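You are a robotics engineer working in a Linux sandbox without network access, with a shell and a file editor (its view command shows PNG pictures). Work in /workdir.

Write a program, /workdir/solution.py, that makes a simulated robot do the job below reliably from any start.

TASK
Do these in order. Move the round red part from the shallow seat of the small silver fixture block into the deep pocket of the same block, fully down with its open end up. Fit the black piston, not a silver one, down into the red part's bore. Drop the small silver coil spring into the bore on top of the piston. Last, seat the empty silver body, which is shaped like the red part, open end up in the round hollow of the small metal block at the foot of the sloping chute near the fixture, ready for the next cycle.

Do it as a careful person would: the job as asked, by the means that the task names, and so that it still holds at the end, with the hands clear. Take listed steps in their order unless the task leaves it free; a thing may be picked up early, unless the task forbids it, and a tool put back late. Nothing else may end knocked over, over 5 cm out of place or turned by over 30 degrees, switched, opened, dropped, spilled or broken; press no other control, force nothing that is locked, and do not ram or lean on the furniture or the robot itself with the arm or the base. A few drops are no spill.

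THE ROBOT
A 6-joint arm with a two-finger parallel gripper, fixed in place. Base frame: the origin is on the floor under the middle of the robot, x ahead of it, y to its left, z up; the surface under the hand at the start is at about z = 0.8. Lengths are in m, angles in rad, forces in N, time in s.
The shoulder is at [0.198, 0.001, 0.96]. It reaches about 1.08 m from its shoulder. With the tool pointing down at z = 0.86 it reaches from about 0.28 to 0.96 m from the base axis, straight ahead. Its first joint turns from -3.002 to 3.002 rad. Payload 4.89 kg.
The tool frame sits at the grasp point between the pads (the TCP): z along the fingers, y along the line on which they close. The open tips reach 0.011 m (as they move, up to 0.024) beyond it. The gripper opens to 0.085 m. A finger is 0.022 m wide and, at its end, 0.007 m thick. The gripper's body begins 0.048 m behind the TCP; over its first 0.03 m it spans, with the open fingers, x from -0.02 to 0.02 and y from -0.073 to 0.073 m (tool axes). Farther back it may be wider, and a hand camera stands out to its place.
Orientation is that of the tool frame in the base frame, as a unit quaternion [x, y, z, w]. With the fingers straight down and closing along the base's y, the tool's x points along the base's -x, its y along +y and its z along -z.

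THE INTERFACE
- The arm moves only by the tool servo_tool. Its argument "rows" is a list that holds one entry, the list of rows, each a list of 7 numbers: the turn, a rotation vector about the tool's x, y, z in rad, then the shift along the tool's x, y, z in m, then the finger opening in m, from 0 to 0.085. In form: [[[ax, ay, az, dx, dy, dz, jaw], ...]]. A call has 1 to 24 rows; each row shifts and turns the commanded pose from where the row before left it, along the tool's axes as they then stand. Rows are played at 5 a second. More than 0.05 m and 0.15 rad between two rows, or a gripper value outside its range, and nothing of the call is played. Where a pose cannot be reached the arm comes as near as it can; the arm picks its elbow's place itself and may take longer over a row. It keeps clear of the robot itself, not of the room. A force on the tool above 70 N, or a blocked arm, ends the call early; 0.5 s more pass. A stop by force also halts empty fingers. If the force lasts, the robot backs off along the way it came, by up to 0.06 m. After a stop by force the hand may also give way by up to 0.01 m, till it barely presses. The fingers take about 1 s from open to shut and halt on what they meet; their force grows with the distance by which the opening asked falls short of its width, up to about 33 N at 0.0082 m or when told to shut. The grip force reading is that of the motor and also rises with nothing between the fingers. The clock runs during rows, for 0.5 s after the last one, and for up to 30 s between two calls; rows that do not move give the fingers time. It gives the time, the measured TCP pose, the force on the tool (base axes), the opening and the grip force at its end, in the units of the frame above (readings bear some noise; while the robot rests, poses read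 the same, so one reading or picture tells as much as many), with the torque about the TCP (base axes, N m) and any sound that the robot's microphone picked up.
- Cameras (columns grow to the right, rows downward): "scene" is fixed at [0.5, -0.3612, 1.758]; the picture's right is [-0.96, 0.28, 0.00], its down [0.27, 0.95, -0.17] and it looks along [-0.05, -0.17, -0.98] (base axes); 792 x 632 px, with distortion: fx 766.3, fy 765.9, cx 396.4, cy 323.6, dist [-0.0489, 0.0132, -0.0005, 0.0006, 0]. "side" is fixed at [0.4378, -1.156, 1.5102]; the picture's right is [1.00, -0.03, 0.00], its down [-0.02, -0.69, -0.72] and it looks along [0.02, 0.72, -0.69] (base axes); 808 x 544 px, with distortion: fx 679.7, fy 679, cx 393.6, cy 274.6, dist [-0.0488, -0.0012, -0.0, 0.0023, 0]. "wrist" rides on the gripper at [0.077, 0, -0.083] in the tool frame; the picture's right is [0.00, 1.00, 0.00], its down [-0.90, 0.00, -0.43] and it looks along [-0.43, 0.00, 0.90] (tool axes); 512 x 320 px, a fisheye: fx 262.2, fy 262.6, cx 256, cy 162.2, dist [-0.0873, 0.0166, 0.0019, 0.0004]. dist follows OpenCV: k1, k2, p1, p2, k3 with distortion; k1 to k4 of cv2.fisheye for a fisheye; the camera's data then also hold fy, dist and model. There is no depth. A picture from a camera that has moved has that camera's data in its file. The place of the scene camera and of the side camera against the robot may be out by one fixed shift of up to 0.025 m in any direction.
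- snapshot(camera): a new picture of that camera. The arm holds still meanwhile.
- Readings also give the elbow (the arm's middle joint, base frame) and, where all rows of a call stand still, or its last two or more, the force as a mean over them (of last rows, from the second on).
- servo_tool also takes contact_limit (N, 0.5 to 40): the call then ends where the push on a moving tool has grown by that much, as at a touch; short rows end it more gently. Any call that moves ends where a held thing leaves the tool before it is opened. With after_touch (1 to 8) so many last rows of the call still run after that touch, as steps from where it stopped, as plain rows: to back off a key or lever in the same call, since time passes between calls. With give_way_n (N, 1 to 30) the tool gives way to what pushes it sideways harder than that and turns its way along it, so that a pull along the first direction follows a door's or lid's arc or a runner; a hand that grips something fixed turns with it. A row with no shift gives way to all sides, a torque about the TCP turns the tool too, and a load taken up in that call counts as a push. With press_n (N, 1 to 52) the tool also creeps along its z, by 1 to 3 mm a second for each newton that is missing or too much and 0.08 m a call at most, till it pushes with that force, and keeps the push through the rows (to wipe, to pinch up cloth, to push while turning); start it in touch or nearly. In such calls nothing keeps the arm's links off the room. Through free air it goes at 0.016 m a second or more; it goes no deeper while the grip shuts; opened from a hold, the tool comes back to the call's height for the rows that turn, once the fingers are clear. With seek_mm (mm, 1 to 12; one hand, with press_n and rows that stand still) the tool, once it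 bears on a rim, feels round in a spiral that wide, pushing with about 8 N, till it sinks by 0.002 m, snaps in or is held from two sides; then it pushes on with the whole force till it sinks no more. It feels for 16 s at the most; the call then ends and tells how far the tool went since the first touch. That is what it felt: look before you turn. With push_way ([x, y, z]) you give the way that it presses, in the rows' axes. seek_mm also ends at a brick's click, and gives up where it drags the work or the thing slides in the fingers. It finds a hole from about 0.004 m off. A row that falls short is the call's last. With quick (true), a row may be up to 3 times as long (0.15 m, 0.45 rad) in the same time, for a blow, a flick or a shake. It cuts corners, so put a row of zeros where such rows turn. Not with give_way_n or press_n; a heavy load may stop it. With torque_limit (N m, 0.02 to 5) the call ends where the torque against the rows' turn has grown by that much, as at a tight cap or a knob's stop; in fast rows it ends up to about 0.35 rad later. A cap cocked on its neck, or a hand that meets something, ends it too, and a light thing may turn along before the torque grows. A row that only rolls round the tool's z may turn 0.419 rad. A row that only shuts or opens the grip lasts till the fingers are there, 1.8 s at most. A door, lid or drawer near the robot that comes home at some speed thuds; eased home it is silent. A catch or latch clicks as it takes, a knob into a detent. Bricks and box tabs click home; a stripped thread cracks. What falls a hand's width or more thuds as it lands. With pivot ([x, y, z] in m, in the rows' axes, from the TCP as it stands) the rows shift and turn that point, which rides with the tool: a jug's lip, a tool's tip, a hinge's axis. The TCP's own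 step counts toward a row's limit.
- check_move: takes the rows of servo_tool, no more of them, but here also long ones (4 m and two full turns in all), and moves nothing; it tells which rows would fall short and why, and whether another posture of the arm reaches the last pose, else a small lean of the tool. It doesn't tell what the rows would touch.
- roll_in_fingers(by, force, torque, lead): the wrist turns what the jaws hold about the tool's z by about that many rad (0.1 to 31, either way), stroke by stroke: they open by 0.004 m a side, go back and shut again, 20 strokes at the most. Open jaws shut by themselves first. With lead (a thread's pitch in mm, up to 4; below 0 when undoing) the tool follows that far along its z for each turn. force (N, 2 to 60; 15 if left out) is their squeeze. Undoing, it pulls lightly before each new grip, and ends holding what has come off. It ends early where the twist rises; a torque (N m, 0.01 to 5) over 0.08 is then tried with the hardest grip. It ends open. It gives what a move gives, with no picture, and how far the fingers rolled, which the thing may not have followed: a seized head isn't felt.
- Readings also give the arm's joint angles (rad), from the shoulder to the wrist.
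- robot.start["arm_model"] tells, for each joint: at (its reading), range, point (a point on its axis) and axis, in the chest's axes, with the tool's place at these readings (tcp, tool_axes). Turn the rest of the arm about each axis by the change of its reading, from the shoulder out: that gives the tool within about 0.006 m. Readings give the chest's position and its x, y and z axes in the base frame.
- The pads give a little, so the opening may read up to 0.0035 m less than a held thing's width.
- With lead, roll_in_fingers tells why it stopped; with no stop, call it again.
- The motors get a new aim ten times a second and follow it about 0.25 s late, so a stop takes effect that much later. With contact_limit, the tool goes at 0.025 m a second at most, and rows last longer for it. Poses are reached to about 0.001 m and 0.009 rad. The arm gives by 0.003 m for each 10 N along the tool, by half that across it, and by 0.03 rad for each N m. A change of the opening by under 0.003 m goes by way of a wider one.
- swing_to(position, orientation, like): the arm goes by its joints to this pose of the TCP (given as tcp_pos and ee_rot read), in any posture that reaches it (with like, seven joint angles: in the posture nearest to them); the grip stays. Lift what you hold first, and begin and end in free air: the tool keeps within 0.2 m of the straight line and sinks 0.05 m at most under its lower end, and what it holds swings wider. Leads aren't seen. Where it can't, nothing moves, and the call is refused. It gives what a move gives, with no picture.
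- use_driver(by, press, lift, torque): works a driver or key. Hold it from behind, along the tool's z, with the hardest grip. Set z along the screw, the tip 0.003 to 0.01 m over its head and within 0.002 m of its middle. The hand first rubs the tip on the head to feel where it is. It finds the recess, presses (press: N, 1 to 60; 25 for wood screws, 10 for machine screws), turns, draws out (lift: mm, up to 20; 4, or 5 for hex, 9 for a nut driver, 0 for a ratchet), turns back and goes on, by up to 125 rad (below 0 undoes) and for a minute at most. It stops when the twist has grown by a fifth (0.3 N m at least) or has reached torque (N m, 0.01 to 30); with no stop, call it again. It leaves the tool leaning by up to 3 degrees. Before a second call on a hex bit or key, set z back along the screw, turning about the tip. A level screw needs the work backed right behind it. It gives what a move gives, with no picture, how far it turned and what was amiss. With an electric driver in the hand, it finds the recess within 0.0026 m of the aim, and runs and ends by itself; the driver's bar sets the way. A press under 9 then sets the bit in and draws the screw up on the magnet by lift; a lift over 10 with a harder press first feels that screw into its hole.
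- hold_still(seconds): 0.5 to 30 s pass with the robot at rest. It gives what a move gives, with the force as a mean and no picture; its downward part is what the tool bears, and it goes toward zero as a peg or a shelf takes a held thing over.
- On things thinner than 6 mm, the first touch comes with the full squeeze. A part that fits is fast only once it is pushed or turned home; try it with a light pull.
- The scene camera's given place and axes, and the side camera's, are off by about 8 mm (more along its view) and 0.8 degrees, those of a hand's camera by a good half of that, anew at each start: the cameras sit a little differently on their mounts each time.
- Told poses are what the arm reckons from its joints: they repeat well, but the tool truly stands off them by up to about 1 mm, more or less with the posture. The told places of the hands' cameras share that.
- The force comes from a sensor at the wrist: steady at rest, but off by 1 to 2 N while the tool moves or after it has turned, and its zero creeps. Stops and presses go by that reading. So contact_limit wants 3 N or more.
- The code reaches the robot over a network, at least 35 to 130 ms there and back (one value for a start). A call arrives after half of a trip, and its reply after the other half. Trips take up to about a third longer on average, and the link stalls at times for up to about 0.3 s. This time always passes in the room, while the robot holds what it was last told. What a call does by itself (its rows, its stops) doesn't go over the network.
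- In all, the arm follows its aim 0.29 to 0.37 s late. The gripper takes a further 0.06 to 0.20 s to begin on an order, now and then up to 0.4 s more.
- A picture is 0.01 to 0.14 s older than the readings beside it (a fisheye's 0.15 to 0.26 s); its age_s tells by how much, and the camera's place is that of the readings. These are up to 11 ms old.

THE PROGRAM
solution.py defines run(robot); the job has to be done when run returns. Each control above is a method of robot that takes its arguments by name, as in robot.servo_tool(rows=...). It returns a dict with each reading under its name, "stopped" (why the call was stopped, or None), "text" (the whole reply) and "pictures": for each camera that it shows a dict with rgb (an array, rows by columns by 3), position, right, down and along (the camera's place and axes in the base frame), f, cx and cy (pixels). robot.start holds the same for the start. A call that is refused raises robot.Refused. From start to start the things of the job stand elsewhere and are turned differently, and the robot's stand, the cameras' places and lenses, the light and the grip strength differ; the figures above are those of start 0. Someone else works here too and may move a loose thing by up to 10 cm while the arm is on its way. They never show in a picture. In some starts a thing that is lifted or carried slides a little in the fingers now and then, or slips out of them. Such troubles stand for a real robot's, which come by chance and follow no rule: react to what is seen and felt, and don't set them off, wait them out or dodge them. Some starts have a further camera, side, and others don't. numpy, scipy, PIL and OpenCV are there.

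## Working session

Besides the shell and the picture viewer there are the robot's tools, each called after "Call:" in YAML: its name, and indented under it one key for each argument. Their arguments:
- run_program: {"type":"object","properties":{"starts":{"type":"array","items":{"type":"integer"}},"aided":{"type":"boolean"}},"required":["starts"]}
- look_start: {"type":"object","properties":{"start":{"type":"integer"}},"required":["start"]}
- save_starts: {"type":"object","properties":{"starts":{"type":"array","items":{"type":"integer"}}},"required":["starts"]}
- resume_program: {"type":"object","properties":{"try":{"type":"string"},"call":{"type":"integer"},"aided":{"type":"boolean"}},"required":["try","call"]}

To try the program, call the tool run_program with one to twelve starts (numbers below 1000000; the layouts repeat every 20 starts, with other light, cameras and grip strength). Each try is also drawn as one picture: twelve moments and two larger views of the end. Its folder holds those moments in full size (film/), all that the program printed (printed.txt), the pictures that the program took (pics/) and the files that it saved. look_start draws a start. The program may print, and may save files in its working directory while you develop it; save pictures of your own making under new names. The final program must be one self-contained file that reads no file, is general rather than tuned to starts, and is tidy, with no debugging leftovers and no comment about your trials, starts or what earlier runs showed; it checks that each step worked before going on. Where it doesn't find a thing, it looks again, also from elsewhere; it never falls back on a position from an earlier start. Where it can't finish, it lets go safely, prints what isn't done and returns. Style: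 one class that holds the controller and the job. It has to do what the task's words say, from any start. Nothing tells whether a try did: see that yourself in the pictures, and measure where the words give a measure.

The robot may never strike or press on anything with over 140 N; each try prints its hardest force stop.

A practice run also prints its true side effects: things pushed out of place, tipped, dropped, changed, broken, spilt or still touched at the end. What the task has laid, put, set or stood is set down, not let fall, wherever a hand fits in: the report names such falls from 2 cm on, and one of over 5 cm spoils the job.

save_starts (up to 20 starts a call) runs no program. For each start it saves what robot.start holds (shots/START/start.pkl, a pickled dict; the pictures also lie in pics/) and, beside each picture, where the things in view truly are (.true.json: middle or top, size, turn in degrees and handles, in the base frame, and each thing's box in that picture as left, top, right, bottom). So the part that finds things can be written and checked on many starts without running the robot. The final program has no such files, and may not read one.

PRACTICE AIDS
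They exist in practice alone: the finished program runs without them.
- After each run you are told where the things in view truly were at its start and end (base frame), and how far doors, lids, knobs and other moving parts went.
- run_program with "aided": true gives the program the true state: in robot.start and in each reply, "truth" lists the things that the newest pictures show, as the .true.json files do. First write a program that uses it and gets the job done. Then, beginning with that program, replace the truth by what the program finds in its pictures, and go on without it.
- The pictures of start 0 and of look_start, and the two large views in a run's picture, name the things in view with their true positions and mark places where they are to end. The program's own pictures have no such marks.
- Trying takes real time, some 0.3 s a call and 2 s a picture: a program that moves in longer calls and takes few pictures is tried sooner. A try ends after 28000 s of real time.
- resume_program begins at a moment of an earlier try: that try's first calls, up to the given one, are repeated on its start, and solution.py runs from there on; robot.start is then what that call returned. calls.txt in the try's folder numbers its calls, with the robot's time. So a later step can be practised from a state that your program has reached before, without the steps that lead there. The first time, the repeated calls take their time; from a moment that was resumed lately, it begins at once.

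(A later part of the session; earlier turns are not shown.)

```bash
cd /workdir && wc -l dev/core.py && sed -n 1,420p dev/core.py
```

```text
935 dev/core.py
"""Builds a cylinder in the workstation's fixture and readies the next body at the foot of the chute.

Station coordinates (u, v, height) have their origin on the table under the fixture's shallow seat; u runs
toward the deep pocket and v toward the robot. A part's pose is the middle of its foot and its rotation.
A curve is an array of (point, tangent) pairs. A turn of the hand counts from "camera toward +v".
"""
import cv2
import numpy as np
from scipy import ndimage
from scipy.optimize import least_squares
from scipy.spatial.transform import Rotation

UP, UPRIGHT = np.array([0.0, 0.0, 1.0]), np.eye(3)
DEG = np.pi / 180

# Parts. The red part and the silver body are both "cups". A shape is a stack of (radius, bottom, top).
RED, BODY, PISTON, SILVER_PISTON, SPRING = "red part", "silver body", "black piston", "silver piston", "spring"
CUP_RADIUS, CUP_HEIGHT, COUNTERBORE_RADIUS, BORE_RADIUS, BORE_TOP = 0.0199, 0.025, 0.01575, 0.01055, 0.021
SHAPES = {
    RED: [(CUP_RADIUS, 0.0, CUP_HEIGHT)],
    BODY: [(CUP_RADIUS, 0.0, CUP_HEIGHT)],
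    PISTON: [(0.010, 0.0, 0.003), (0.004, 0.003, 0.019)],
    SILVER_PISTON: [(0.008, 0.0, 0.003), (0.004, 0.003, 0.019)],
    SPRING: [(0.008, 0.0, 0.020)],
}
GRIP_LEVEL = {RED: 0.017, BODY: 0.013, PISTON: 0.011, SPRING: 0.011}  # fingertips above the part's foot
LYING_TILT = {PISTON: 107 * DEG, SPRING: 90 * DEG}

# Station, in station coordinates; the nest's outlines are in its own axes, x toward the chute.
NOMINAL_TABLE_Z = 0.8
BLOCK_OUTLINE = [(-0.042, -0.0256), (0.0782, -0.0256), (0.0782, 0.0256), (-0.042, 0.0256), (-0.042, -0.0256)]
BLOCK_TOP, SEAT_FLOOR, POCKET_FLOOR = 0.0303, 0.027, 0.014
POCKET_U, POCKET_MOUTH_RADIUS, SCREW_HOLE_RADIUS = 0.0475, 0.02355, 0.006
NEST_PLACE, NEST_YAW, NEST_TOP, NEST_FLOOR = (0.171, -0.017), -36 * DEG, 0.038, 0.030
NEST_OUTLINE = [(0.016, 0.0268), (-0.028, 0.0268), (-0.028, -0.0268), (0.016, -0.0268)]
NEST_HOLLOW = [(0.016, 0.022), (-0.004, 0.022), (-0.022, 0.009), (-0.022, -0.009), (-0.004, -0.022), (0.016, -0.022)]
STATION_HEIGHT = 0.063  # clears all that stands between the table, the fixture and the nest
TABLE_BEGIN, TABLE_END, GATE_V = 0.16, 0.48, 0.23  # along v: the bare table, and where ways into the station begin

# Handling.
WIDE_OPEN = 0.085
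TRAVEL_HEIGHT, CLOSE_HEIGHT = 0.10, 0.06  # of the empty tool, over the station and over the table
CARRY_OVER_TABLE, CARRY_OVER_STATION = 0.035, 0.058  # of a carried part's foot
MAX_LEAN, ROOM_TO_LEAN_V = 35 * DEG, 0.25
TOUCH = 3.5
TRIES = 7
MOUNT_SPREAD = np.array([0.004, 0.004, 0.010, 0.012, 0.012, 0.012])
PROBES = 0.002 * np.array([(0, 0), (1, 0), (-1, 0), (0, 1), (0, -1), (2, 0), (-2, 0)])  # along the tool's x and y


class Assembler:
    def __init__(self, robot):
        self.robot = robot
        self.state = robot.start
        self.aim_pos, self.aim_rot = self.tool()
        self.jaw = WIDE_OPEN
        self.mount = np.zeros(6)  # error of the hand camera's told place: shift and turn, in its own axes
        self.origin = self.yaw = None  # the station's frame
        self.red = None  # foot of the red part, once it is in the pocket
        self.held = self.held_width = self.in_hand = None
        self.homes = {}  # for each part, the place and turn of the hand at which to put it back
        self.lane = self.lane_views = None  # the way through the station, and how it looked without a part on it

    # ---------------------------------------------------------------- geometry

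    @staticmethod
    def turned(vector):
        return cv2.Rodrigues(np.array(vector, float))[0]

    def about_z(self, angle):
        return self.turned(UP * angle)

    def at(self, u, v, height):
        return self.origin + self.about_z(self.yaw) @ [u, v, height]

    def local(self, points):
        return (points - self.origin) @ self.about_z(self.yaw)

    def over(self, point, height):
        return np.array([point[0], point[1], self.origin[2] + height])

    def on_table(self, point):
        return self.local(point)[1] > TABLE_BEGIN

    def hand(self, turn=0.0, lean=0.0):
        """Rotation of the tool pointing down, turned about the vertical and leaning about its closing line."""
        return self.about_z(self.yaw + np.pi / 2 + turn) @ np.diag([1.0, -1.0, -1.0]) @ self.turned([0, lean, 0])

    def turn_across(self, axis):
        """The turn of the hand at which the fingers close square to a tilted axis."""
        return (np.arctan2(axis[1], axis[0]) - self.yaw) % np.pi - np.pi / 2

    @staticmethod
    def tip_reach(opening):
        """How far the fingertips, which swing on links, stand beyond the TCP."""
        return np.sqrt(0.0572 ** 2 - (opening / 2 - 0.0054) ** 2) - 0.033

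    @staticmethod
    def heel(name, axis):
        """How far a part with this axis reaches below its foot."""
        return max(radius * np.hypot(*axis[:2]) - end * axis[2] for radius, *ends in SHAPES[name] for end in ends)

    @staticmethod
    def grid(centre, cells, step):
        ticks = np.arange(-cells, cells + 1) * step
        return centre + np.dstack([*np.meshgrid(ticks, ticks), np.zeros((len(ticks), len(ticks)))])

    @staticmethod
    def circle(centre, radius, count=60):
        angles = np.linspace(0, 2 * np.pi, count, endpoint=False)
        radial = np.c_[np.cos(angles), np.sin(angles), np.zeros(count)]
        return np.stack([centre + radius * radial, np.cross(UP, radial)], axis=1)

    @staticmethod
    def polyline(corners, height):
        pieces = []
        for a, b in zip(corners, corners[1:]):
            a, b = np.array([*a, height]), np.array([*b, height])
            length = np.linalg.norm(b - a)
            pieces += [[a + (b - a) * t, (b - a) / length] for t in np.linspace(0.08, 0.92, int(length / 0.0025))]
        return np.array(pieces)

    @staticmethod
    def placed(curve, position, rotation=UPRIGHT):
        curve = curve @ rotation.T
        curve[:, 0] += position
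        return curve

    def cup_rims(self, foot, rotation=UPRIGHT):
        rims = [self.circle(UP * CUP_HEIGHT, CUP_RADIUS), self.circle(UP * CUP_HEIGHT, COUNTERBORE_RADIUS, 30),
                self.circle(UP * BORE_TOP, BORE_RADIUS)]
        return self.placed(np.vstack(rims), foot, rotation)

    def fixture_edges(self, origin, yaw):
        edges = [self.polyline(BLOCK_OUTLINE, BLOCK_TOP),
                 self.circle([POCKET_U, 0, BLOCK_TOP], POCKET_MOUTH_RADIUS, 80),
                 self.circle([POCKET_U, 0, POCKET_FLOOR], SCREW_HOLE_RADIUS, 20)]
        return self.placed(np.vstack(edges), origin, self.about_z(yaw))

    def nest_edges(self, place):
        edges = [self.polyline(NEST_OUTLINE, NEST_TOP), self.polyline(NEST_HOLLOW, NEST_TOP)]
        return self.placed(np.vstack(edges), self.over(place, 0), self.about_z(place[2]))

    # ---------------------------------------------------------------- arm

    def tool(self):
        return np.array(self.state["tcp_pos"]), Rotation.from_quat(self.state["ee_rot"]).as_matrix()

    def move(self, target, rotation=None, speed=0.2, limit=None):
        """Straight move of the tool; False if it was stopped. Rows are relative, so their sum is kept as the aim."""
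        start, facing = self.aim_pos, self.aim_rot
        way = target - start
        turn = np.zeros(3) if rotation is None else self.turn_to(rotation)
        count = int(np.ceil(max(np.linalg.norm(way) * 5 / speed, np.linalg.norm(turn) / 0.13, 1)))
        rows = []
        for share in np.arange(1, count + 1) / count:
            shift = np.round((start + share * way - self.aim_pos) @ self.aim_rot, 4)
            step = np.round(self.turn_to(facing @ self.turned(share * turn)), 3)
            self.aim_pos, self.aim_rot = self.aim_pos + self.aim_rot @ shift, self.aim_rot @ self.turned(step)
            rows.append(np.r_[step, shift, self.jaw].tolist())
        rows.append([0.0] * 6 + [self.jaw])
        options = {"contact_limit": limit} if limit else {}
        for first in range(0, count, 24):
            self.state = self.robot.servo_tool(rows=[rows[first:first + 24]], **options)
            position, measured = self.tool()
            if self.state["stopped"]:
                if "row's line" in self.state["stopped"] and rotation is None:
                    self.aim_pos = start + way * ((position - start) @ way) / max(way @ way, 1e-12)
                else:
                    self.aim_pos, self.aim_rot = position, measured
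                return False
        if not limit:
            self.aim_pos = self.aim_pos + 0.4 * (position - self.aim_pos)
            self.aim_rot = self.aim_rot @ self.turned(0.2 * self.turn_to(measured))
        return True

    def turn_to(self, rotation):
        return Rotation.from_matrix(self.aim_rot.T @ rotation).as_rotvec()

    def settle(self, target, rotation):
        for _ in range(4):
            if not self.move(target, rotation, speed=0.06):
                return False
            if np.linalg.norm((self.tool()[0] - target)[:2]) < 0.0003:
                break
        return True

    def gates(self, start, goal):
        """The station is entered and left straight along v, clear of its tall magazine."""
        if self.on_table(start) == self.on_table(goal):
            return []
        return [self.at(self.local(goal if self.on_table(start) else start)[0], GATE_V, 0)]

    def travel(self, point, height, turn=0.0):
        """Takes the empty hand to a height over a point: up, across and down."""
        gates = self.gates(self.aim_pos, point)
        level = max(self.local(self.aim_pos)[2], height, TRAVEL_HEIGHT if gates else 0)
        if level > self.local(self.aim_pos)[2] + 0.015:
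            self.move(self.over(self.aim_pos, level))
        self.jaw = WIDE_OPEN
        for stop in gates + [point]:
            self.move(self.over(stop, level), self.hand(turn))
        if level > height + 0.002:
            self.move(self.over(point, height))

    def set_jaw(self, opening):
        self.jaw = float(opening)
        self.state = self.robot.servo_tool(rows=[[[0.0] * 6 + [self.jaw]] * 3])

    # ---------------------------------------------------------------- cameras

    def view_of(self, pictures, name):
        picture = pictures[name]
        axes = Rotation.from_matrix(np.array([picture[key] for key in ("right", "down", "along")]).T).as_matrix()
        return dict(picture, axes=axes, on_hand=name == "wrist", tool=self.tool())

    def look(self):
        return self.view_of(self.robot.snapshot(camera="wrist")["pictures"], "wrist")

    def look_around(self, point, height, turns):
        views = []
        for turn in turns:
            self.travel(point, height, turn * DEG)
            views.append(self.look())
        return views

    def camera(self, view):
        position, axes = np.array(view["position"]), view["axes"]
        if view["on_hand"]:
            return position + axes @ self.mount[:3], axes @ self.turned(self.mount[3:])
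        return position, axes

    def project(self, view, points):
        position, axes = self.camera(view)
        x, y, z = np.moveaxis((points - position) @ axes, -1, 0)
        k = view.get("dist", np.zeros(5))
        if view.get("model") == "fisheye":
            r = np.hypot(x, y) + 1e-12
            angle = np.arctan2(r, z)
            s = angle ** 2
            scale = angle * (1 + s * (k[0] + s * (k[1] + s * (k[2] + s * k[3])))) / r
            x, y = x * scale, y * scale
        else:
            x, y = x / np.maximum(z, 1e-3), y / np.maximum(z, 1e-3)
            s = np.minimum(x * x + y * y, 1.5)
            scale = 1 + s * (k[0] + s * (k[1] + s * k[4]))
            x, y = (x * scale + 2 * k[2] * x * y + k[3] * (s + 2 * x * x),
                    y * scale + 2 * k[3] * x * y + k[2] * (s + 2 * y * y))
        return np.stack([view["f"] * x + view["cx"], view.get("fy", view["f"]) * y + view["cy"]], axis=-1)

    def cast(self, view, pixels, z):
        """Where the rays through pixels meet the level plane at z."""
        lens = np.array([[view["f"], 0, view["cx"]], [0, view.get("fy", view["f"]), view["cy"]], [0, 0, 1]])
        undistort = cv2.fisheye.undistortPoints if view.get("model") == "fisheye" else cv2.undistortPoints
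        pixels = np.array(pixels, float)
        flat = undistort(pixels.reshape(-1, 1, 2), lens, np.array(view.get("dist", np.zeros(5)), float))
        position, axes = self.camera(view)
        rays = flat.reshape(pixels.shape) @ axes[:, :2].T + axes[:, 2]
        return position + rays * (z - position[2]) / np.minimum(rays[..., 2:], -1e-3)

    @staticmethod
    def sample(image, pixels, interpolation=cv2.INTER_LINEAR):
        return cv2.remap(image, pixels.astype(np.float32), None, interpolation, borderMode=cv2.BORDER_REPLICATE)

    @staticmethod
    def inside(view, pixels, margin=4):
        height, width = view["rgb"].shape[:2]
        return ((pixels >= margin) & (pixels < [width - margin, height - margin])).all(axis=-1)

    # ---------------------------------------------------------------- fitting edges

    def trace(self, view, curve):
        """A curve's pixels and its normals there."""
        pixels = self.project(view, curve[:, 0])
        along = self.project(view, curve[:, 0] + 1e-4 * curve[:, 1]) - pixels
        along /= np.linalg.norm(along, axis=1, keepdims=True) + 1e-12
        return pixels, np.c_[along[:, 1], -along[:, 0]]

    @staticmethod
    def edge_field(view):
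        """Directions of the picture's edges as doubled angles, of length up to 1."""
        if "edge_field" not in view:
            image = cv2.GaussianBlur(view["rgb"].astype(np.float32), (0, 0), 0.8)
            gx, gy = (cv2.Sobel(image, cv2.CV_32F, *order, scale=1 / 8) for order in ((1, 0), (0, 1)))
            field = np.dstack([(gx * gx - gy * gy).mean(axis=2), (2 * gx * gy).mean(axis=2)])
            view["edge_field"] = field / (np.linalg.norm(field, axis=2, keepdims=True) + 16)
        return view["edge_field"]

    def search(self, views, curve, span=0.0):
        """Score, up to 1, and level shift with which a curve lies best on the edges in the views."""
        shifts = self.grid(0.0, round(span / 0.001), 0.001).reshape(-1, 3)
        scores = 0.0
        for view in views:
            nx, ny = self.trace(view, curve)[1].T
            pixels = self.project(view, curve[None, :, 0] + shifts[:, None])
            agreement = (self.sample(self.edge_field(view), pixels) * np.c_[nx * nx - ny * ny, 2 * nx * ny]).sum(axis=2)
            scores += (agreement * self.inside(view, pixels)).mean(axis=1) / len(views)
        return float(scores.max()), shifts[scores.argmax()]

    def match(self, view, curve, reach):
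        """The edge points within reach pixels of a curve, with normals and weights."""
        pixels, normals = self.trace(view, curve)
        steps = np.arange(-reach - 2, reach + 2.01, 0.25)
        image = view["rgb"].astype(np.float32)
        across = pixels[:, None] + normals[:, None] * steps[:, None]
        along = normals[:, None, ::-1] * [1, -1]
        profile = np.mean([self.sample(image, across + k * along, cv2.INTER_CUBIC) for k in (-1, 0, 1)], axis=0)
        slope = 4 * np.linalg.norm(ndimage.gaussian_filter1d(profile, 2.4, axis=1, order=1), axis=2)
        peaks = (slope >= np.roll(slope, 1, 1)) & (slope > np.roll(slope, -1, 1)) & (abs(steps) <= reach)
        merit = np.minimum(slope / 25, 1) * peaks * np.exp(-0.5 * (steps / reach) ** 2)
        index, best = np.arange(len(pixels)), np.clip(merit.argmax(axis=1), 1, len(steps) - 2)
        before, peak, after = (slope[index, best + k] for k in (-1, 0, 1))
        refinement = 0.125 * (before - after) / np.minimum(before - 2 * peak + after, -1e-6)
        offset = steps[best] + np.clip(refinement, -0.25, 0.25)
        return pixels + normals * offset[:, None], normals, merit[index, best] * self.inside(view, pixels)

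    @staticmethod
    def robust(errors, scale):
        return scale * np.sign(errors) * np.sqrt(np.log1p((errors / scale) ** 2))

    def fit(self, views, model, guess, spread, reaches=(3, 2, 1.5), shifts=None, calibrate=False):
        """The values for a model of edges that suit the views best; with calibrate, the camera's mount too."""
        size = len(guess)
        centre, spread, scaled = np.array(guess, float), np.array(spread, float), np.zeros(size)
        if calibrate:
            centre, spread = np.r_[centre, np.zeros(6)], np.r_[spread, MOUNT_SPREAD]
            scaled = np.r_[scaled, self.mount / MOUNT_SPREAD]

        def unpack(scaled):
            values = centre + scaled * spread
            if calibrate:
                self.mount = values[size:]
            return values[:size]

        def residuals(scaled, matches, softness):
            points = model(unpack(scaled))[:, 0]
            errors = [weights * self.robust(((self.project(view, points) - found) * normals).sum(axis=1), softness)
                      for view, (found, normals, weights) in zip(views, matches)]
            return np.concatenate([scaled, *errors])

        for reach in reaches:
            curve = model(unpack(scaled))
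            matches = [self.match(view, self.placed(curve, shift), reach)
                       for view, shift in zip(views, shifts or [0.0] * len(views))]
            scaled = least_squares(residuals, scaled, args=(matches, 4.0 if shifts else reach / 4), max_nfev=30).x
            shifts = None
        return unpack(scaled)

    def fit_cup(self, views, near, span=0.015):
        """Score, foot and rotation of the cup, level or tilted, whose mouth is near a point."""
        def pose(values):
            rotation = self.turned([*values[3:], 0])
            return values[:3] - rotation[:, 2] * CUP_HEIGHT, rotation

        def model(values):
            return self.cup_rims(*pose(values))

        def sighted(tilt, heading):
            guess = np.r_[near, tilt * np.cos(heading), tilt * np.sin(heading)]
            scores, shifts = zip(*(self.search([view], model(guess), span) for view in views))
            return sum(scores), guess, shifts

        tilted = [sighted(tilt * DEG, heading * DEG) for tilt in (14, 30, 46) for heading in range(0, 360, 30)]
        fits = [self.fit(views, model, guess, [0.02] * 3 + [0.3] * 2, (4, 4, 3, 2, 1.5), shifts)
                for _, guess, shifts in [sighted(0, 0)] + sorted(tilted, key=lambda entry: -entry[0])[:3]]
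        return max(((self.search(views, model(values))[0], *pose(values)) for values in fits), key=lambda fit: fit[0])

    # ---------------------------------------------------------------- finding the station

    @staticmethod
    def blob(points):
        """Middle and size, in pixels, of the hull around picture points."""
        moments = cv2.moments(cv2.convexHull(points.astype(np.float32)))
        area = max(moments["m00"], 1e-6)
        return np.array([moments["m10"] / area, moments["m01"] / area, np.sqrt(area)])

    def cup_blob(self, view, foot):
        rims = np.vstack([self.circle(foot + UP * height, CUP_RADIUS, 30) for height in (0.003, CUP_HEIGHT)])
        return self.blob(self.project(view, rims[:, 0]))

    def red_spots(self, view, z):
        """Foot and blob of each red patch as large as the red part standing at z, the likeliest first."""
        r, g, b = np.moveaxis(cv2.GaussianBlur(view["rgb"], (0, 0), 0.8).astype(float), -1, 0)
        mask = (r > 1.7 * np.maximum(g, b) + 10) & (g < b + 0.22 * r)
        spots = []
        for contour in cv2.findContours(mask.astype(np.uint8), cv2.RETR_EXTERNAL, cv2.CHAIN_APPROX_SIMPLE)[0]:
            blob = self.blob(contour)
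            foot = self.cast(view, blob[:2], z + CUP_HEIGHT / 2) - UP * CUP_HEIGHT / 2
            ratio = blob[2] / self.cup_blob(view, foot)[2]
            if blob[2] > 5 and 0.5 < ratio < 1.35 and 0.3 < np.hypot(*foot[:2]) < 1.05:
                spots.append((abs(np.log(ratio)), foot, blob))
        return [spot[1:] for spot in sorted(spots, key=lambda spot: spot[0])]

    def sight_fixture(self, view, yaws):
        """Sets the station's frame roughly from one view of the red part in the fixture."""
        sightings = [(*self.search([view], self.fixture_edges(foot - UP * SEAT_FLOOR, yaw), 0.005), foot, yaw)
                     for foot, _ in self.red_spots(view, NOMINAL_TABLE_Z + SEAT_FLOOR)[:3] for yaw in yaws]
        score, _, foot, yaw = max(sightings, key=lambda sighting: sighting[0], default=[0.0] * 4)
        if score < 0.3:
            return False
        self.origin, self.yaw = foot - UP * SEAT_FLOOR, yaw
        return True

    def find_fixture(self):
        """Looks from high up where the fixed cameras show red, and failing that to both sides."""
        pictures = self.robot.start["pictures"]
        feet = [foot for name in pictures if name != "wrist"
                for foot, _ in self.red_spots(self.view_of(pictures, name), NOMINAL_TABLE_Z + SEAT_FLOOR)[:2]]
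        lookouts = [(np.arctan2(y, x), np.clip(np.hypot(x, y) - 0.25, 0.45, 0.65)) for x, y, _ in feet]
        x, y, z = *self.aim_pos[:2], NOMINAL_TABLE_Z + 0.37
        lookouts += [(np.arctan2(y, x) + aside, 0.6) for aside in (0.0, 0.5, 1.0, -0.5, -1.0)]
        self.move(np.array([x, y, z]))
        for bearing, distance in lookouts:
            self.yaw = bearing + np.pi / 2
            self.move(self.about_z(bearing) @ [distance, 0, z], self.hand())
            if self.sight_fixture(self.look(), self.yaw + np.arange(-90, 91, 3) * DEG):
                self.move(self.at(0.03, 0.25, 0.2), self.hand())
                if self.calibrate() or self.calibrate():
                    return
                self.travel(self.at(0.03, 0.25, 0), 0.37)
```

```bash
cd /workdir && sed -n 420,700p dev/core.py
```

```text
                self.travel(self.at(0.03, 0.25, 0), 0.37)
        raise RuntimeError("the fixture with the red part was not found")

    def align_on_red(self, views):
        """Corrects the frame and the camera's mount until the red part shows where it should in all views."""
        foot = self.at(0, 0, SEAT_FLOOR)
        seen = [(view, blob) for view in views for spot, blob in self.red_spots(view, foot[2])
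                if np.linalg.norm(spot - foot) < 0.04]

        def residuals(scaled):
            self.mount = scaled[2:] * MOUNT_SPREAD
            self.origin = foot + [*scaled[:2] * 0.02, -SEAT_FLOOR]
            errors = [self.cup_blob(view, self.origin + UP * SEAT_FLOOR) - blob for view, blob in seen]
            return np.r_[scaled, 1.5 * self.robust(np.ravel(errors), 1.5)]

        def slopes(scaled):
            return np.array([residuals(scaled + step) - residuals(scaled - step) for step in np.eye(8) / 100]).T * 50

        residuals(least_squares(residuals, np.zeros(8), slopes).x)
        self.yaw = max(self.yaw + np.arange(-10, 10.1, 0.5) * DEG,
                       key=lambda yaw: self.search(views, self.fixture_edges(self.origin, yaw), 0.001)[0])

    def calibrate(self):
        """Measures the station's frame and the camera's mount: views from all round, and a touch for the height."""
        def model(values):
            return np.vstack([self.fixture_edges(values[:3], values[3]),
                              self.cup_rims(values[:3] + [*values[4:], SEAT_FLOOR])])

        def refit():
            spread = [0.005, 0.005, 1e-5, 0.05, 0.001, 0.001]
            values = self.fit(views, model, np.r_[self.origin, self.yaw, 0, 0], spread, calibrate=True)
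            self.origin, self.yaw = values[:3], values[3]
            return self.search(views, model(values))[0] > 0.6

        views = self.look_around(self.at(0.03, 0.02, 0), 0.17, [0])
        if not self.sight_fixture(views[0], self.yaw + np.arange(-8, 9) * DEG):
            return False
        for u, v, turn in ((0.03, 0, -125), (0.03, 0, -70), (0.08, -0.015, 0), (0.03, 0.01, 50), (0, 0, 0)):
            views += self.look_around(self.at(u, v, 0), TRAVEL_HEIGHT, [turn])
        self.align_on_red(views)
        if not refit():
            return False
        self.jaw = 2 * COUNTERBORE_RADIUS - 0.0025
        on_rim = self.at(0, 0, SEAT_FLOOR + CUP_HEIGHT + self.tip_reach(self.jaw))
        self.move(on_rim + UP * 0.014)
        missed = self.move(on_rim - UP * 0.015, speed=0.008, limit=TOUCH)
        error = UP * (self.tool()[0] - on_rim)
        self.travel(self.origin, TRAVEL_HEIGHT)
        if missed:
            return False
        self.origin = self.origin + error
        self.mount[:3] += error @ views[-1]["axes"]
        return refit()

    def find_nest(self):
        """Middle of the nest's floor, and the level direction from there up the chute."""
        guess = np.r_[self.at(*NEST_PLACE, 0)[:2], self.yaw + NEST_YAW]
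        for turns in ((-35, 54), (10, -80)):
            views = self.look_around(guess, 0.11, turns)
            shift = self.search(views, self.nest_edges(guess), 0.015)[1]
            place = self.fit(views, self.nest_edges, guess + shift, [0.005, 0.005, 0.05])
            if self.search(views, self.nest_edges(place))[0] > 0.3:
                return self.over(place, NEST_FLOOR), self.about_z(place[2])[:, 0]
        raise RuntimeError("the block at the foot of the chute was not found")

    def find_red(self):
        """Pose of the red part on or near the fixture."""
        middle = self.at(POCKET_U / 2, 0, SEAT_FLOOR)
        for height, turn in ((0.12, 0), (0.18, 45), (0.18, -45)):
            for foot, _ in self.red_spots(self.look_around(middle, height, [turn])[0], middle[2]):
                if np.linalg.norm(foot - middle) < 0.08:
                    views = self.look_around(foot, TRAVEL_HEIGHT, (-60, 60, 0))
                    score, *pose = self.fit_cup(views, foot + UP * 0.02)
                    if score > 0.55:
                        return pose
        raise RuntimeError("the red part was not found with its open end up")

    # ---------------------------------------------------------------- finding loose parts

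    @staticmethod
    def layers(view):
        """A picture's brightness and its fine detail."""
        grey = view["rgb"].mean(axis=2, dtype=np.float32)
        smooth = cv2.GaussianBlur(grey, (0, 0), 0.8)
        return np.dstack([smooth, smooth - cv2.GaussianBlur(grey, (0, 0), 1.8)])

    def marks(self, view, earlier=None):
        """Maps of what stands out by texture and by darkness from the bare table, or from an earlier view."""
        if "marks" in view:
            return view["marks"]
        layers = self.layers(view)
        pixels = np.dstack(np.indices(layers.shape[:2])[::-1])
        ground = self.cast(view, pixels, self.origin[2])
        eye, (position, rotation) = self.camera(view)[0], view["tool"]
        start, rays = (eye - position) @ rotation, (ground - eye) @ rotation
        x, y, _ = np.moveaxis(start + rays * (self.tip_reach(WIDE_OPEN) - start[2]) / rays[..., 2:], -1, 0)
        past_fingers = (x > 0.015) | ((x > -0.02) & (abs(y) < WIDE_OPEN / 2 - 0.004))
        in_lens = np.linalg.norm(pixels - [view["cx"], view["cy"]], axis=2) < 0.85 * view["f"]
        seen = past_fingers & in_lens & self.inside(view, pixels, 1)
        if earlier:
            plain = self.sample(self.layers(earlier), self.project(earlier, ground), cv2.INTER_CUBIC)
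            plain *= np.median((layers[seen, 0] + 1) / (plain[seen, 0] + 1))
        else:
            v = self.local(ground)[..., 1]
            seen &= (TABLE_BEGIN < v) & (v < TABLE_END)
            plain = np.median([self.sample(layers, self.project(view, ground + self.about_z(self.yaw)[:, 0] * step))
                               for step in np.linspace(-0.036, 0.036, 13)], axis=0)
        energy, lines = (np.sqrt(cv2.GaussianBlur(each[..., 1] ** 2, (0, 0), 1.2)) for each in (layers - plain, plain))
        grain = max(1.0, 2.5 * np.median(energy[seen])) if seen.any() else 1.0
        maps = {"texture": np.clip((energy - grain - lines / 2) / 2, 0, 1) * seen, "seen": seen,
                "dark": np.clip((0.6 - layers[..., 0] / (plain[..., 0] + 1)) / 0.2, 0, 1) * seen}
        maps["any"] = np.maximum(maps["texture"], maps["dark"])
        maps["not clear"] = np.maximum(ndimage.grey_closing(maps["any"], 21), ~seen)
        view["marks"] = {kind: values.astype(np.float32) for kind, values in maps.items()}
        return view["marks"]

    def fit_outline(self, views, name, foot, rotation=UPRIGHT):
        """Score, up to 1, foot and rotation with which a small part's outline covers the marks near a place."""
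        step, half, span = 0.0005, 48, 24
        centre = foot + rotation[:, 2] * SHAPES[name][-1][2] / 2
        points = self.grid(centre, half + span, step)
        scores = 1.0
        for view in views:
            eye = self.camera(view)[0]
            shape = np.zeros((2 * half + 1, 2 * half + 1), np.uint8)
            for radius, *ends in SHAPES[name]:
                rims = np.vstack([self.circle(UP * end, radius, 24) for end in ends])
                rays = self.placed(rims, foot, rotation)[:, 0] - eye
                cells = (eye - centre + rays * (centre[2] - eye[2]) / rays[:, 2:])[:, :2] / step + half
                cv2.fillConvexPoly(shape, cv2.convexHull(np.round(cells * 16).astype(np.int32)), 255, cv2.LINE_AA, 4)
            kind, blur, gain = ("dark", 0.8, 1) if name == PISTON else ("texture", 1.6, 4)
            blur *= np.linalg.norm(centre - eye) / view["f"] / step
            shape = np.minimum(gain * cv2.GaussianBlur(shape.astype(np.float32) / 255, (0, 0), blur), 1)
            patch = self.sample(self.marks(view)[kind], self.project(view, points))
            common = 2 * np.maximum(cv2.matchTemplate(patch, shape, cv2.TM_CCORR), 0)
            scores *= (common / (common + cv2.matchTemplate(patch, shape, cv2.TM_SQDIFF))) ** (1 / len(views))
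        scores = ndimage.zoom(scores, (10 * span + 1) / len(scores))
        return float(scores.max()), self.grid(foot, 5 * span, step / 5).reshape(-1, 3)[scores.argmax()], rotation

    def fit_resting(self, views, name, spot):
        """Best fit of the piston's or spring's outline, standing or lying on a spot."""
        fits = [self.fit_outline(views, name, spot)]
        for heading in range(0, 180 if name == SPRING else 360, 10):
            rotation = self.about_z(heading * DEG) @ self.turned([0, LYING_TILT[name], 0])
            axis = rotation[:, 2]
            foot = spot + np.r_[-axis[:2] * SHAPES[name][-1][2] / 2, self.heel(name, axis)]
            fits.append(self.fit_outline(views, name, foot, rotation))
        return max(fits, key=lambda fit: fit[0])

    def candidates(self, view, name):
        """Spots on the table that may be the part, the likeliest first."""
        points = self.grid(self.over(view["position"], 0.01), 150, 0.002)
        density = cv2.GaussianBlur(self.sample(self.marks(view)["any"], self.project(view, points)), (0, 0), 3)
        rated = []
        for point in points[(density > 0.35) & (density == ndimage.maximum_filter(density, 13))]:
            spot = self.over(point, 0)
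            if name == BODY:
                score, shift = self.search([view], self.cup_rims(spot), 0.025)
                rated.append((score - 0.5, spot + shift))
            else:
                fit = self.fit_resting if name in self.homes else self.fit_outline  # once lifted, it may have toppled
                score, foot, rotation = fit([view], name, spot)
                rated.append((score - 0.75, self.over(foot + rotation[:, 2] * SHAPES[name][-1][2] / 2, 0)))
        return [spot for margin, spot in sorted(rated, key=lambda entry: -entry[0]) if margin > 0]

    def free_turn(self, views, name, foot):
        """The turn of the hand at which the fingers come down beside a part on the clearest ground."""
        across = SHAPES[name][0][0] + np.linspace(0.007, 0.021, 8)
        footprints = np.array([[[x, y, 0] for x in np.linspace(-0.014, 0.014, 15) for y in np.r_[across, -across]]])

        def crowding(turn):
            points = self.over(foot, 0.012) + footprints @ self.hand(turn).T
            taken = [self.sample(self.marks(view)["not clear"], self.project(view, points)) for view in views]
            return np.min(taken, axis=0).mean() + 0.02 * abs(turn)

        return min(np.arange(-90, 91, 15) * DEG, key=crowding)

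    def clear_spot(self):
        """The place in the middle of the table that is farthest from anything on it."""
        middle = self.at(0, 0.33, 0)
        view, = self.look_around(middle, 0.2, [0])
        points = self.grid(middle, 20, 0.005)
        clear = self.sample(self.marks(view)["not clear"], self.project(view, points)) < 0.5
        clear &= self.local(points)[..., 1] > ROOM_TO_LEAN_V
        room = ndimage.distance_transform_edt(np.pad(clear, 1))[1:-1, 1:-1]
        return points.reshape(-1, 3)[room.argmax()]

    def examine(self, name, spot):
        """Foot, rotation and a free turn of the hand if a close look shows the part at a spot, else None."""
        views = self.look_around(spot, CLOSE_HEIGHT, (-45, 45, 0))
        if name == BODY:
            _, foot, rotation = self.fit_cup(views, spot + UP * CUP_HEIGHT)
            found = min(self.search([view], self.cup_rims(foot, rotation))[0] for view in views) > 0.5
        else:
            score, foot, rotation = self.fit_resting(views, name, spot)
            found = score > max(0.8, self.fit_outline(views, SILVER_PISTON, spot)[0] if name == SPRING else 0)
        return (foot, rotation, self.free_turn(views, name, foot)) if found else None

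    def sweep(self, name, height, turn, extent, columns):
        """Goes over the table and examines what may be the part, until it is."""
        waiting = [self.at(u, v, 0) for u in np.linspace(-extent, extent, columns) for v in (0.21, 0.36)]
        rejected = []
        while waiting and len(rejected) < 12:
            waiting.sort(key=lambda place: np.linalg.norm(place - self.aim_pos))
            spots = [spot for spot in self.candidates(self.look_around(waiting[0], height, [turn])[0], name)
                     if self.on_table(spot) and all(np.linalg.norm(spot - other) > 0.012 for other in rejected)]
            if not spots:
                waiting.pop(0)
                continue
            found = self.examine(name, spots[0])
            if found:
                return found
            rejected.append(spots[0])
        return None

    def look_along_lane(self):
        return self.look_around(self.lane, 0.12, (-85, 85, 0))

    def survey_lane(self, goal):
        self.lane = self.at(self.local(goal)[0], 0.06, 0)
        self.lane_views = self.look_along_lane()

    def find_fallen(self, name):
        """Foot, rotation and turn of the hand for a part that has turned up in the lane since its survey, else None."""
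        views = self.look_along_lane()
        points = np.vstack([self.grid(self.lane + UP * height, 60, 0.002) for height in np.arange(0.006, 0.062, 0.002)])
        covers, seen = [], []
        for view, earlier in zip(views, self.lane_views):
            marks, pixels = self.marks(view, earlier), self.project(view, points)
            covers.append(self.sample(cv2.GaussianBlur(marks["any"], (0, 0), 14 if name == BODY else 7), pixels))
            seen.append(self.sample(marks["seen"], pixels) > 0.5)
        count = np.sum(seen, axis=0)
        cover = np.prod(np.where(seen, covers, 1), axis=0) ** (1 / np.maximum(count, 1)) * (count > 1)
        best = np.unravel_index(cover.argmax(), cover.shape)
        if cover[best] < 0.3:
            return None
        views = [view for view, sees in zip(views, seen) if sees[best]]
        fits = ([self.fit_cup(views, points[best])] if name == BODY else
                [self.fit_resting(views, name, points[best] - UP * depth) for depth in np.arange(0.002, 0.017, 0.002)])
        score, *pose = max(fits, key=lambda fit: fit[0])
        return (*pose, 0.0) if score > 0.45 else None

    def find(self, name):
        """Looks for a loose part on the table, then in the station, then more closely and from other sides."""
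        found = (self.sweep(name, 0.15, 0, 0.28, 3) or self.find_fallen(name)
                 or self.sweep(name, 0.12, 45, 0.4, 6) or self.sweep(name, 0.12, -45, 0.4, 6))
        if not found:
            raise RuntimeError(f"the {name} was not found")
        return found

    # ---------------------------------------------------------------- handling parts

    def holding(self):
        if self.held and abs(self.state["opening"] - self.held_width) > 0.004:
            self.held = None
        return self.held is not None

    def reach_for(self, tips, width, turn, lean=0.0):
        """Brings the fingertips down to a place, on either side of a thing of some width; False if they are blocked."""
        facing = self.hand(turn, lean)
        target = tips - facing[:, 2] * self.tip_reach(width)
        approach = 0.02 if self.on_table(tips) else max(0.02, (STATION_HEIGHT - self.local(tips)[2]) / np.cos(lean))
        above = target - facing[:, 2] * approach
        self.jaw = width + 0.013
        self.move(self.aim_pos, self.hand(turn))
        if not self.settle(above, facing):
            return False
        if self.move(target, speed=0.015, limit=TOUCH) or np.linalg.norm(self.tool()[0] - target) < 0.004:
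            return True
        self.move(above, speed=0.05)
        return False

    def grip(self, name, foot, rotation, turn=0.0):
        """Takes a part, the hand leaning toward its upper end if it is tilted; a lying piston is taken by its disc."""
        axis, lean = rotation[:, 2], 0.0
        if axis[2] < np.cos(6 * DEG):
            turn = self.turn_across(axis)
            lean = np.clip(-np.arctan2(axis @ self.hand(turn)[:, 0], axis[2]), -MAX_LEAN, MAX_LEAN)
        tips, width = foot + axis * GRIP_LEVEL[name], 2 * SHAPES[name][-1][0]
        if name == PISTON and axis[2] < 0:
            tips, width = foot + self.hand(turn, lean)[:, 2] * 0.003, 2 * SHAPES[name][0][0]
```

```bash
cd /workdir && sed -n 700,940p dev/core.py
```

```text
            tips, width = foot + self.hand(turn, lean)[:, 2] * 0.003, 2 * SHAPES[name][0][0]
        if self.on_table(foot):
            self.homes[name] = self.over(foot, 0), turn
        self.homes.setdefault(name, (foot, turn))
        if not self.reach_for(tips, width, turn, lean):
            return False
        self.set_jaw(max(width - 0.011, 0.0))
        return self.confirm_grip(name, width, foot, axis)

    def retrieve(self, name, foot, rotation):
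        """Takes a small part from a cramped place with the hand upright, to be put back where there is room."""
        self.homes[name] = self.clear_spot(), 0.0
        axis, length = rotation[:, 2], SHAPES[name][-1][2]
        under = foot + (axis - UP) * length / 2
        under[2] = max(under[2], self.origin[2])
        self.travel(under, TRAVEL_HEIGHT)
        for turn in ([self.turn_across(axis)] if self.on_table(foot) else []) + [0.0, 90 * DEG]:
            for aside in (0, 0.004, -0.004, 0.008, -0.008):
                if self.reach_for(under + UP * 0.005 + self.hand(turn)[:, 0] * aside, length, turn):
                    self.set_jaw(0.0)
                    return self.confirm_grip(name, np.clip(self.state["opening"], 0.008, length), under, UP)
        raise RuntimeError(f"the {name} has fallen where the fingers don't fit")

    def confirm_grip(self, name, width, foot, axis):
        self.held, self.held_width = name, width
        self.note_in_hand(foot, axis)
        if not self.holding():
            self.release()
        return self.holding()

    def note_in_hand(self, foot, axis):
        """Keeps the held part's foot and axis in tool coordinates; the pads centre it along y."""
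        position, rotation = self.tool()
        self.in_hand = (foot - position) @ rotation * [1, 0, 1], axis @ rotation * [1, 0, 1]

    def held_foot(self):
        position, rotation = self.tool()
        return position + rotation @ self.in_hand[0]

    def tool_for(self, foot, turn):
        """Pose of the tool that has the held part at a place, as upright as the hand may lean."""
        offset, axis = self.in_hand
        rotation = self.hand(turn, np.clip(np.arctan2(axis[0], -axis[2]), -MAX_LEAN, MAX_LEAN))
        return foot - rotation @ offset, rotation

    def withdraw(self):
        self.move(self.aim_pos - self.aim_rot[:, 2] * 0.025, speed=0.05)

    def release(self):
        self.set_jaw(min(max(self.held_width, self.state["opening"]) + 0.011, WIDE_OPEN))
        self.held = None
        self.withdraw()

    def carry(self, goal, turn):
        """Lifts the held part and brings it over a place; False if it is lost on the way."""
        start = self.held_foot()
        gates, heel = self.gates(start, goal), self.heel(self.held, self.aim_rot @ self.in_hand[1])
        path = []
        for end in (start, goal):
            height = CARRY_OVER_TABLE if self.on_table(end) else CARRY_OVER_STATION
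            if self.held == RED:
                height = BLOCK_TOP + 0.008
            path.append([self.over(point, height + heel) for point in [end] + gates])
        arrived = self.move(self.aim_pos + path[0][0] - start, speed=0.06)
        for point in path[0][1:] + path[1][::-1]:
            arrived = arrived and self.holding() and self.move(*self.tool_for(point, turn), speed=0.12)
        if not arrived:
            self.state = self.robot.hold_still(seconds=1)
        return self.holding() and arrived

    def put_back(self):
        """Stands the held part, if there is one, down where it came from."""
        if not self.holding():
            return
        foot, turn = self.homes[self.held]
        if self.carry(foot, turn) or self.holding() and self.carry(foot, turn):
            position, rotation = self.tool_for(foot, turn)
            heel = self.heel(self.held, rotation @ self.in_hand[1])
            self.move(position + UP * (heel - 0.0005), speed=0.01, limit=TOUCH)
            self.release()

    def seek(self, position):
        """Lets the robot feel the held part into its hole, then eases the tool back up to a position's height."""
        self.state = self.robot.servo_tool(rows=[[[0.0] * 6 + [self.jaw]] * 5], press_n=5, seek_mm=5)
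        if self.state["stopped"]:
            position = np.r_[self.tool()[0][:2], position[2]]
        for _ in range(6):
            self.aim_pos, self.aim_rot = self.tool()
            if self.aim_pos[2] > position[2] - 0.001:
                return
            self.move(position, speed=0.01)

    def lower_into(self, place, mouth, turn, slack):
        """Lowers the held part's foot past a mouth to within slack of a place, feeling about where it catches."""
        for probe in PROBES:
            position, rotation = self.tool_for(place + self.hand(turn)[:, :2] @ probe, turn)
            above = position + UP * (mouth - self.local(place)[2] + 0.007)
            if not self.settle(above, rotation):
                break
            self.move(position, speed=0.005, limit=TOUCH)
            if self.holding() and self.held == PISTON and self.tool()[0][2] > position[2] + slack:
                self.seek(position)
            if not self.holding():
                break
            if abs(self.tool()[0][2] - position[2]) < slack:
                return True
            self.move(self.aim_pos + UP * (above - self.aim_pos), speed=0.03)
        return False

    def check_cup_in_hand(self):
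        """Takes account of a cup that has slid or tipped in the fingers."""
        axis = self.tool()[1] @ self.in_hand[1]
        score, foot, rotation = self.fit_cup([self.look()], self.held_foot() + axis * CUP_HEIGHT, 0.008)
        if score > 0.5 and (np.linalg.norm(foot - self.held_foot()) > 0.003
                            or np.linalg.norm(rotation[:, 2] - axis) > 3.5 * DEG):
            self.note_in_hand(foot, rotation[:, 2])

    def seat_cup(self, floor, mouth, turn, roomy_side=0.0):
        """Sets the held cup down on the floor of a hollow, entering toward its roomy side."""
        self.check_cup_in_hand()
        if not self.lower_into(floor + roomy_side - UP * 0.004, mouth, turn, slack=0.008):
            return
        if np.any(roomy_side):
            self.move(self.aim_pos + UP * 0.003, speed=0.02)
            self.move(self.aim_pos - 0.6 * roomy_side, speed=0.005, limit=TOUCH)
            self.move(self.aim_pos - UP * 0.008, speed=0.005, limit=TOUCH)
        self.release()

    @staticmethod
    def rests_on(floor, foot, rotation):
        level = rotation[2, 2] > np.cos(6 * DEG)
        return level and np.linalg.norm(foot - floor) < 0.005 and abs(foot[2] - floor[2]) < 0.0025

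    def insert(self):
        """Lowers the held piston or spring into the bore as far as the fingers can follow, and lets go."""
        name = self.held
        place = self.red + UP * (CUP_HEIGHT + 0.001 - GRIP_LEVEL[name])
        if not self.lower_into(place, POCKET_FLOOR + BORE_TOP, 0.0, slack=0.002):
            return
        if name == SPRING:  # too soft to be felt catching: a wiggle slips its end off the bore's edge
            centre = self.aim_pos
            for aside in (0.0015, -0.0015, 0.0):
                self.move(centre + self.hand()[:, 0] * aside, speed=0.005, limit=TOUCH)
        self.release()

    def bore_colours(self, view):
        """Red and silver pixels on rings of 1 to 19 mm around the red part's axis, as (rings, angles) masks."""
        rings = np.array([self.circle(self.red + UP * CUP_HEIGHT, 0.001 * radius)[:, 0] for radius in range(1, 20)])
        r, g, b = np.moveaxis(self.sample(view["rgb"].astype(np.float32), self.project(view, rings)), -1, 0)
        redness = r - (g + b) / 2
        red = redness > 0.22 * np.median(redness[-3:])
        return red, ~red & (g > 0.27 * np.median(r[-3:]))

    def in_bore(self, name):
        """Whether the part shows inside the bore from above, with nothing standing out of it from aslant."""
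        above, = self.look_around(self.red - self.hand(90 * DEG)[:, 0] * 0.065, TRAVEL_HEIGHT, [90])
        aslant, = self.look_around(self.red, TRAVEL_HEIGHT, [0])
        red, silver = self.bore_colours(above)
        clear = min(red[12:].mean(), self.bore_colours(aslant)[0][13:].mean()) > 0.98
        piston = red[:8].mean() < 0.3 and silver[:3].mean() < 0.25
        coil = silver[3:11].any(axis=0).mean() > 0.5
        return clear and piston and coil == (name == SPRING)

    # ---------------------------------------------------------------- the job

    def move_red(self):
        self.find_fixture()
        return self.seat_red((self.at(0, 0, SEAT_FLOOR), UPRIGHT))

    def seat_red(self, pose):
        """Sees to it that the red part, now at a pose, rests on the floor of the pocket."""
        pocket = self.at(POCKET_U, 0, POCKET_FLOOR)
        for _ in range(TRIES):
            if self.rests_on(pocket, *pose):
                break
            if self.grip(RED, *pose) and self.carry(pocket, 0.0):
                self.seat_cup(pocket, BLOCK_TOP, 0.0)
            self.put_back()
            pose = self.find_red()
        self.red = self.over(pose[0] + pose[1][:, 2] * BORE_TOP, POCKET_FLOOR)
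        return self.rests_on(pocket, *pose)

    def fill_bore(self, name):
        """Puts the piston or the spring into the bore; one that has fallen is first stood up on the table."""
        self.survey_lane(self.red)
        for _ in range(TRIES):
            foot, rotation, turn = self.find(name)
            standing = rotation[2, 2] > 0.9
            if self.local(foot)[1] < (TABLE_BEGIN if standing else ROOM_TO_LEAN_V):
                self.retrieve(name, foot, rotation)
            elif self.grip(name, foot, rotation, turn) and standing and self.carry(self.red, 0.0):
                self.insert()
            self.put_back()
            if not self.on_table(self.aim_pos) and self.seat_red(self.find_red()) and self.in_bore(name):
                return True
        return False

    def ready_body(self):
        floor, to_chute = self.find_nest()
        self.survey_lane(floor)
        across_chute, askew = NEST_YAW + 90 * DEG, None
        for _ in range(TRIES):
            foot, rotation, turn = askew or self.find(BODY)
            standing = rotation[2, 2] > np.cos(MAX_LEAN)
            if self.grip(BODY, foot, rotation, turn) and standing and self.carry(floor, across_chute):
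                self.seat_cup(floor, NEST_TOP, across_chute, to_chute * 0.0025)
            self.put_back()
            askew = None
            if not self.on_table(self.aim_pos):
                views = self.look_around(floor, 0.11, (54, -5, -65))
                score, *pose = self.fit_cup(views, floor + UP * CUP_HEIGHT, 0.025)
                if score > 0.45 and self.rests_on(floor, *pose):
                    return True
                if score > 0.45:
                    askew = (*pose, across_chute)
        return False

    def run(self):
        steps = [("red part into the deep pocket", self.move_red),
                 ("black piston into the bore", lambda: self.fill_bore(PISTON)),
                 ("spring onto the piston", lambda: self.fill_bore(SPRING)),
                 ("silver body into the block at the chute", self.ready_body)]
        try:
            while steps and steps[0][1]():
                steps.pop(0)
        except (RuntimeError, self.robot.Refused) as error:
            print(f"Stopped: {error}")
        if steps:
            print("Not done: " + "; ".join(words for words, _ in steps))
        self.put_back()
        if self.origin is not None and not self.held:
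            self.travel(self.at(self.local(self.aim_pos)[0], 0.3, 0), 0.2)


def run(robot):
    Assembler(robot).run()
```

```bash
cd /workdir && cat dev/build.sh && ls && ls runs | tail -30 && cat runs/018_start5/printed.txt | cut -c1-200 | tail -40
```

```text
#!/bin/bash
cd /workdir/dev
python - "$@" <<'P'
import sys
open('../solution.py','w').write(open('core.py').read()+open('wrap.py').read().replace('#EXTRA',''.join(open(f).read() for f in sys.argv[1:])))
P
dev
pics
runs
shots
solution.py
start0
013_start124
013_start125
014_start10
014_start13
014_start4
014_start5
014_start6
014_start7
014_start8
014_start9
015_start4
015_start5
015_start6
015_start7
015_start8
015_start9
016_start10
016_start13
016_start4
016_start5
016_start7
016_start8
017_start17
017_start5
017_start8
017_start9
018_start16
018_start17
018_start5
018_start7
```

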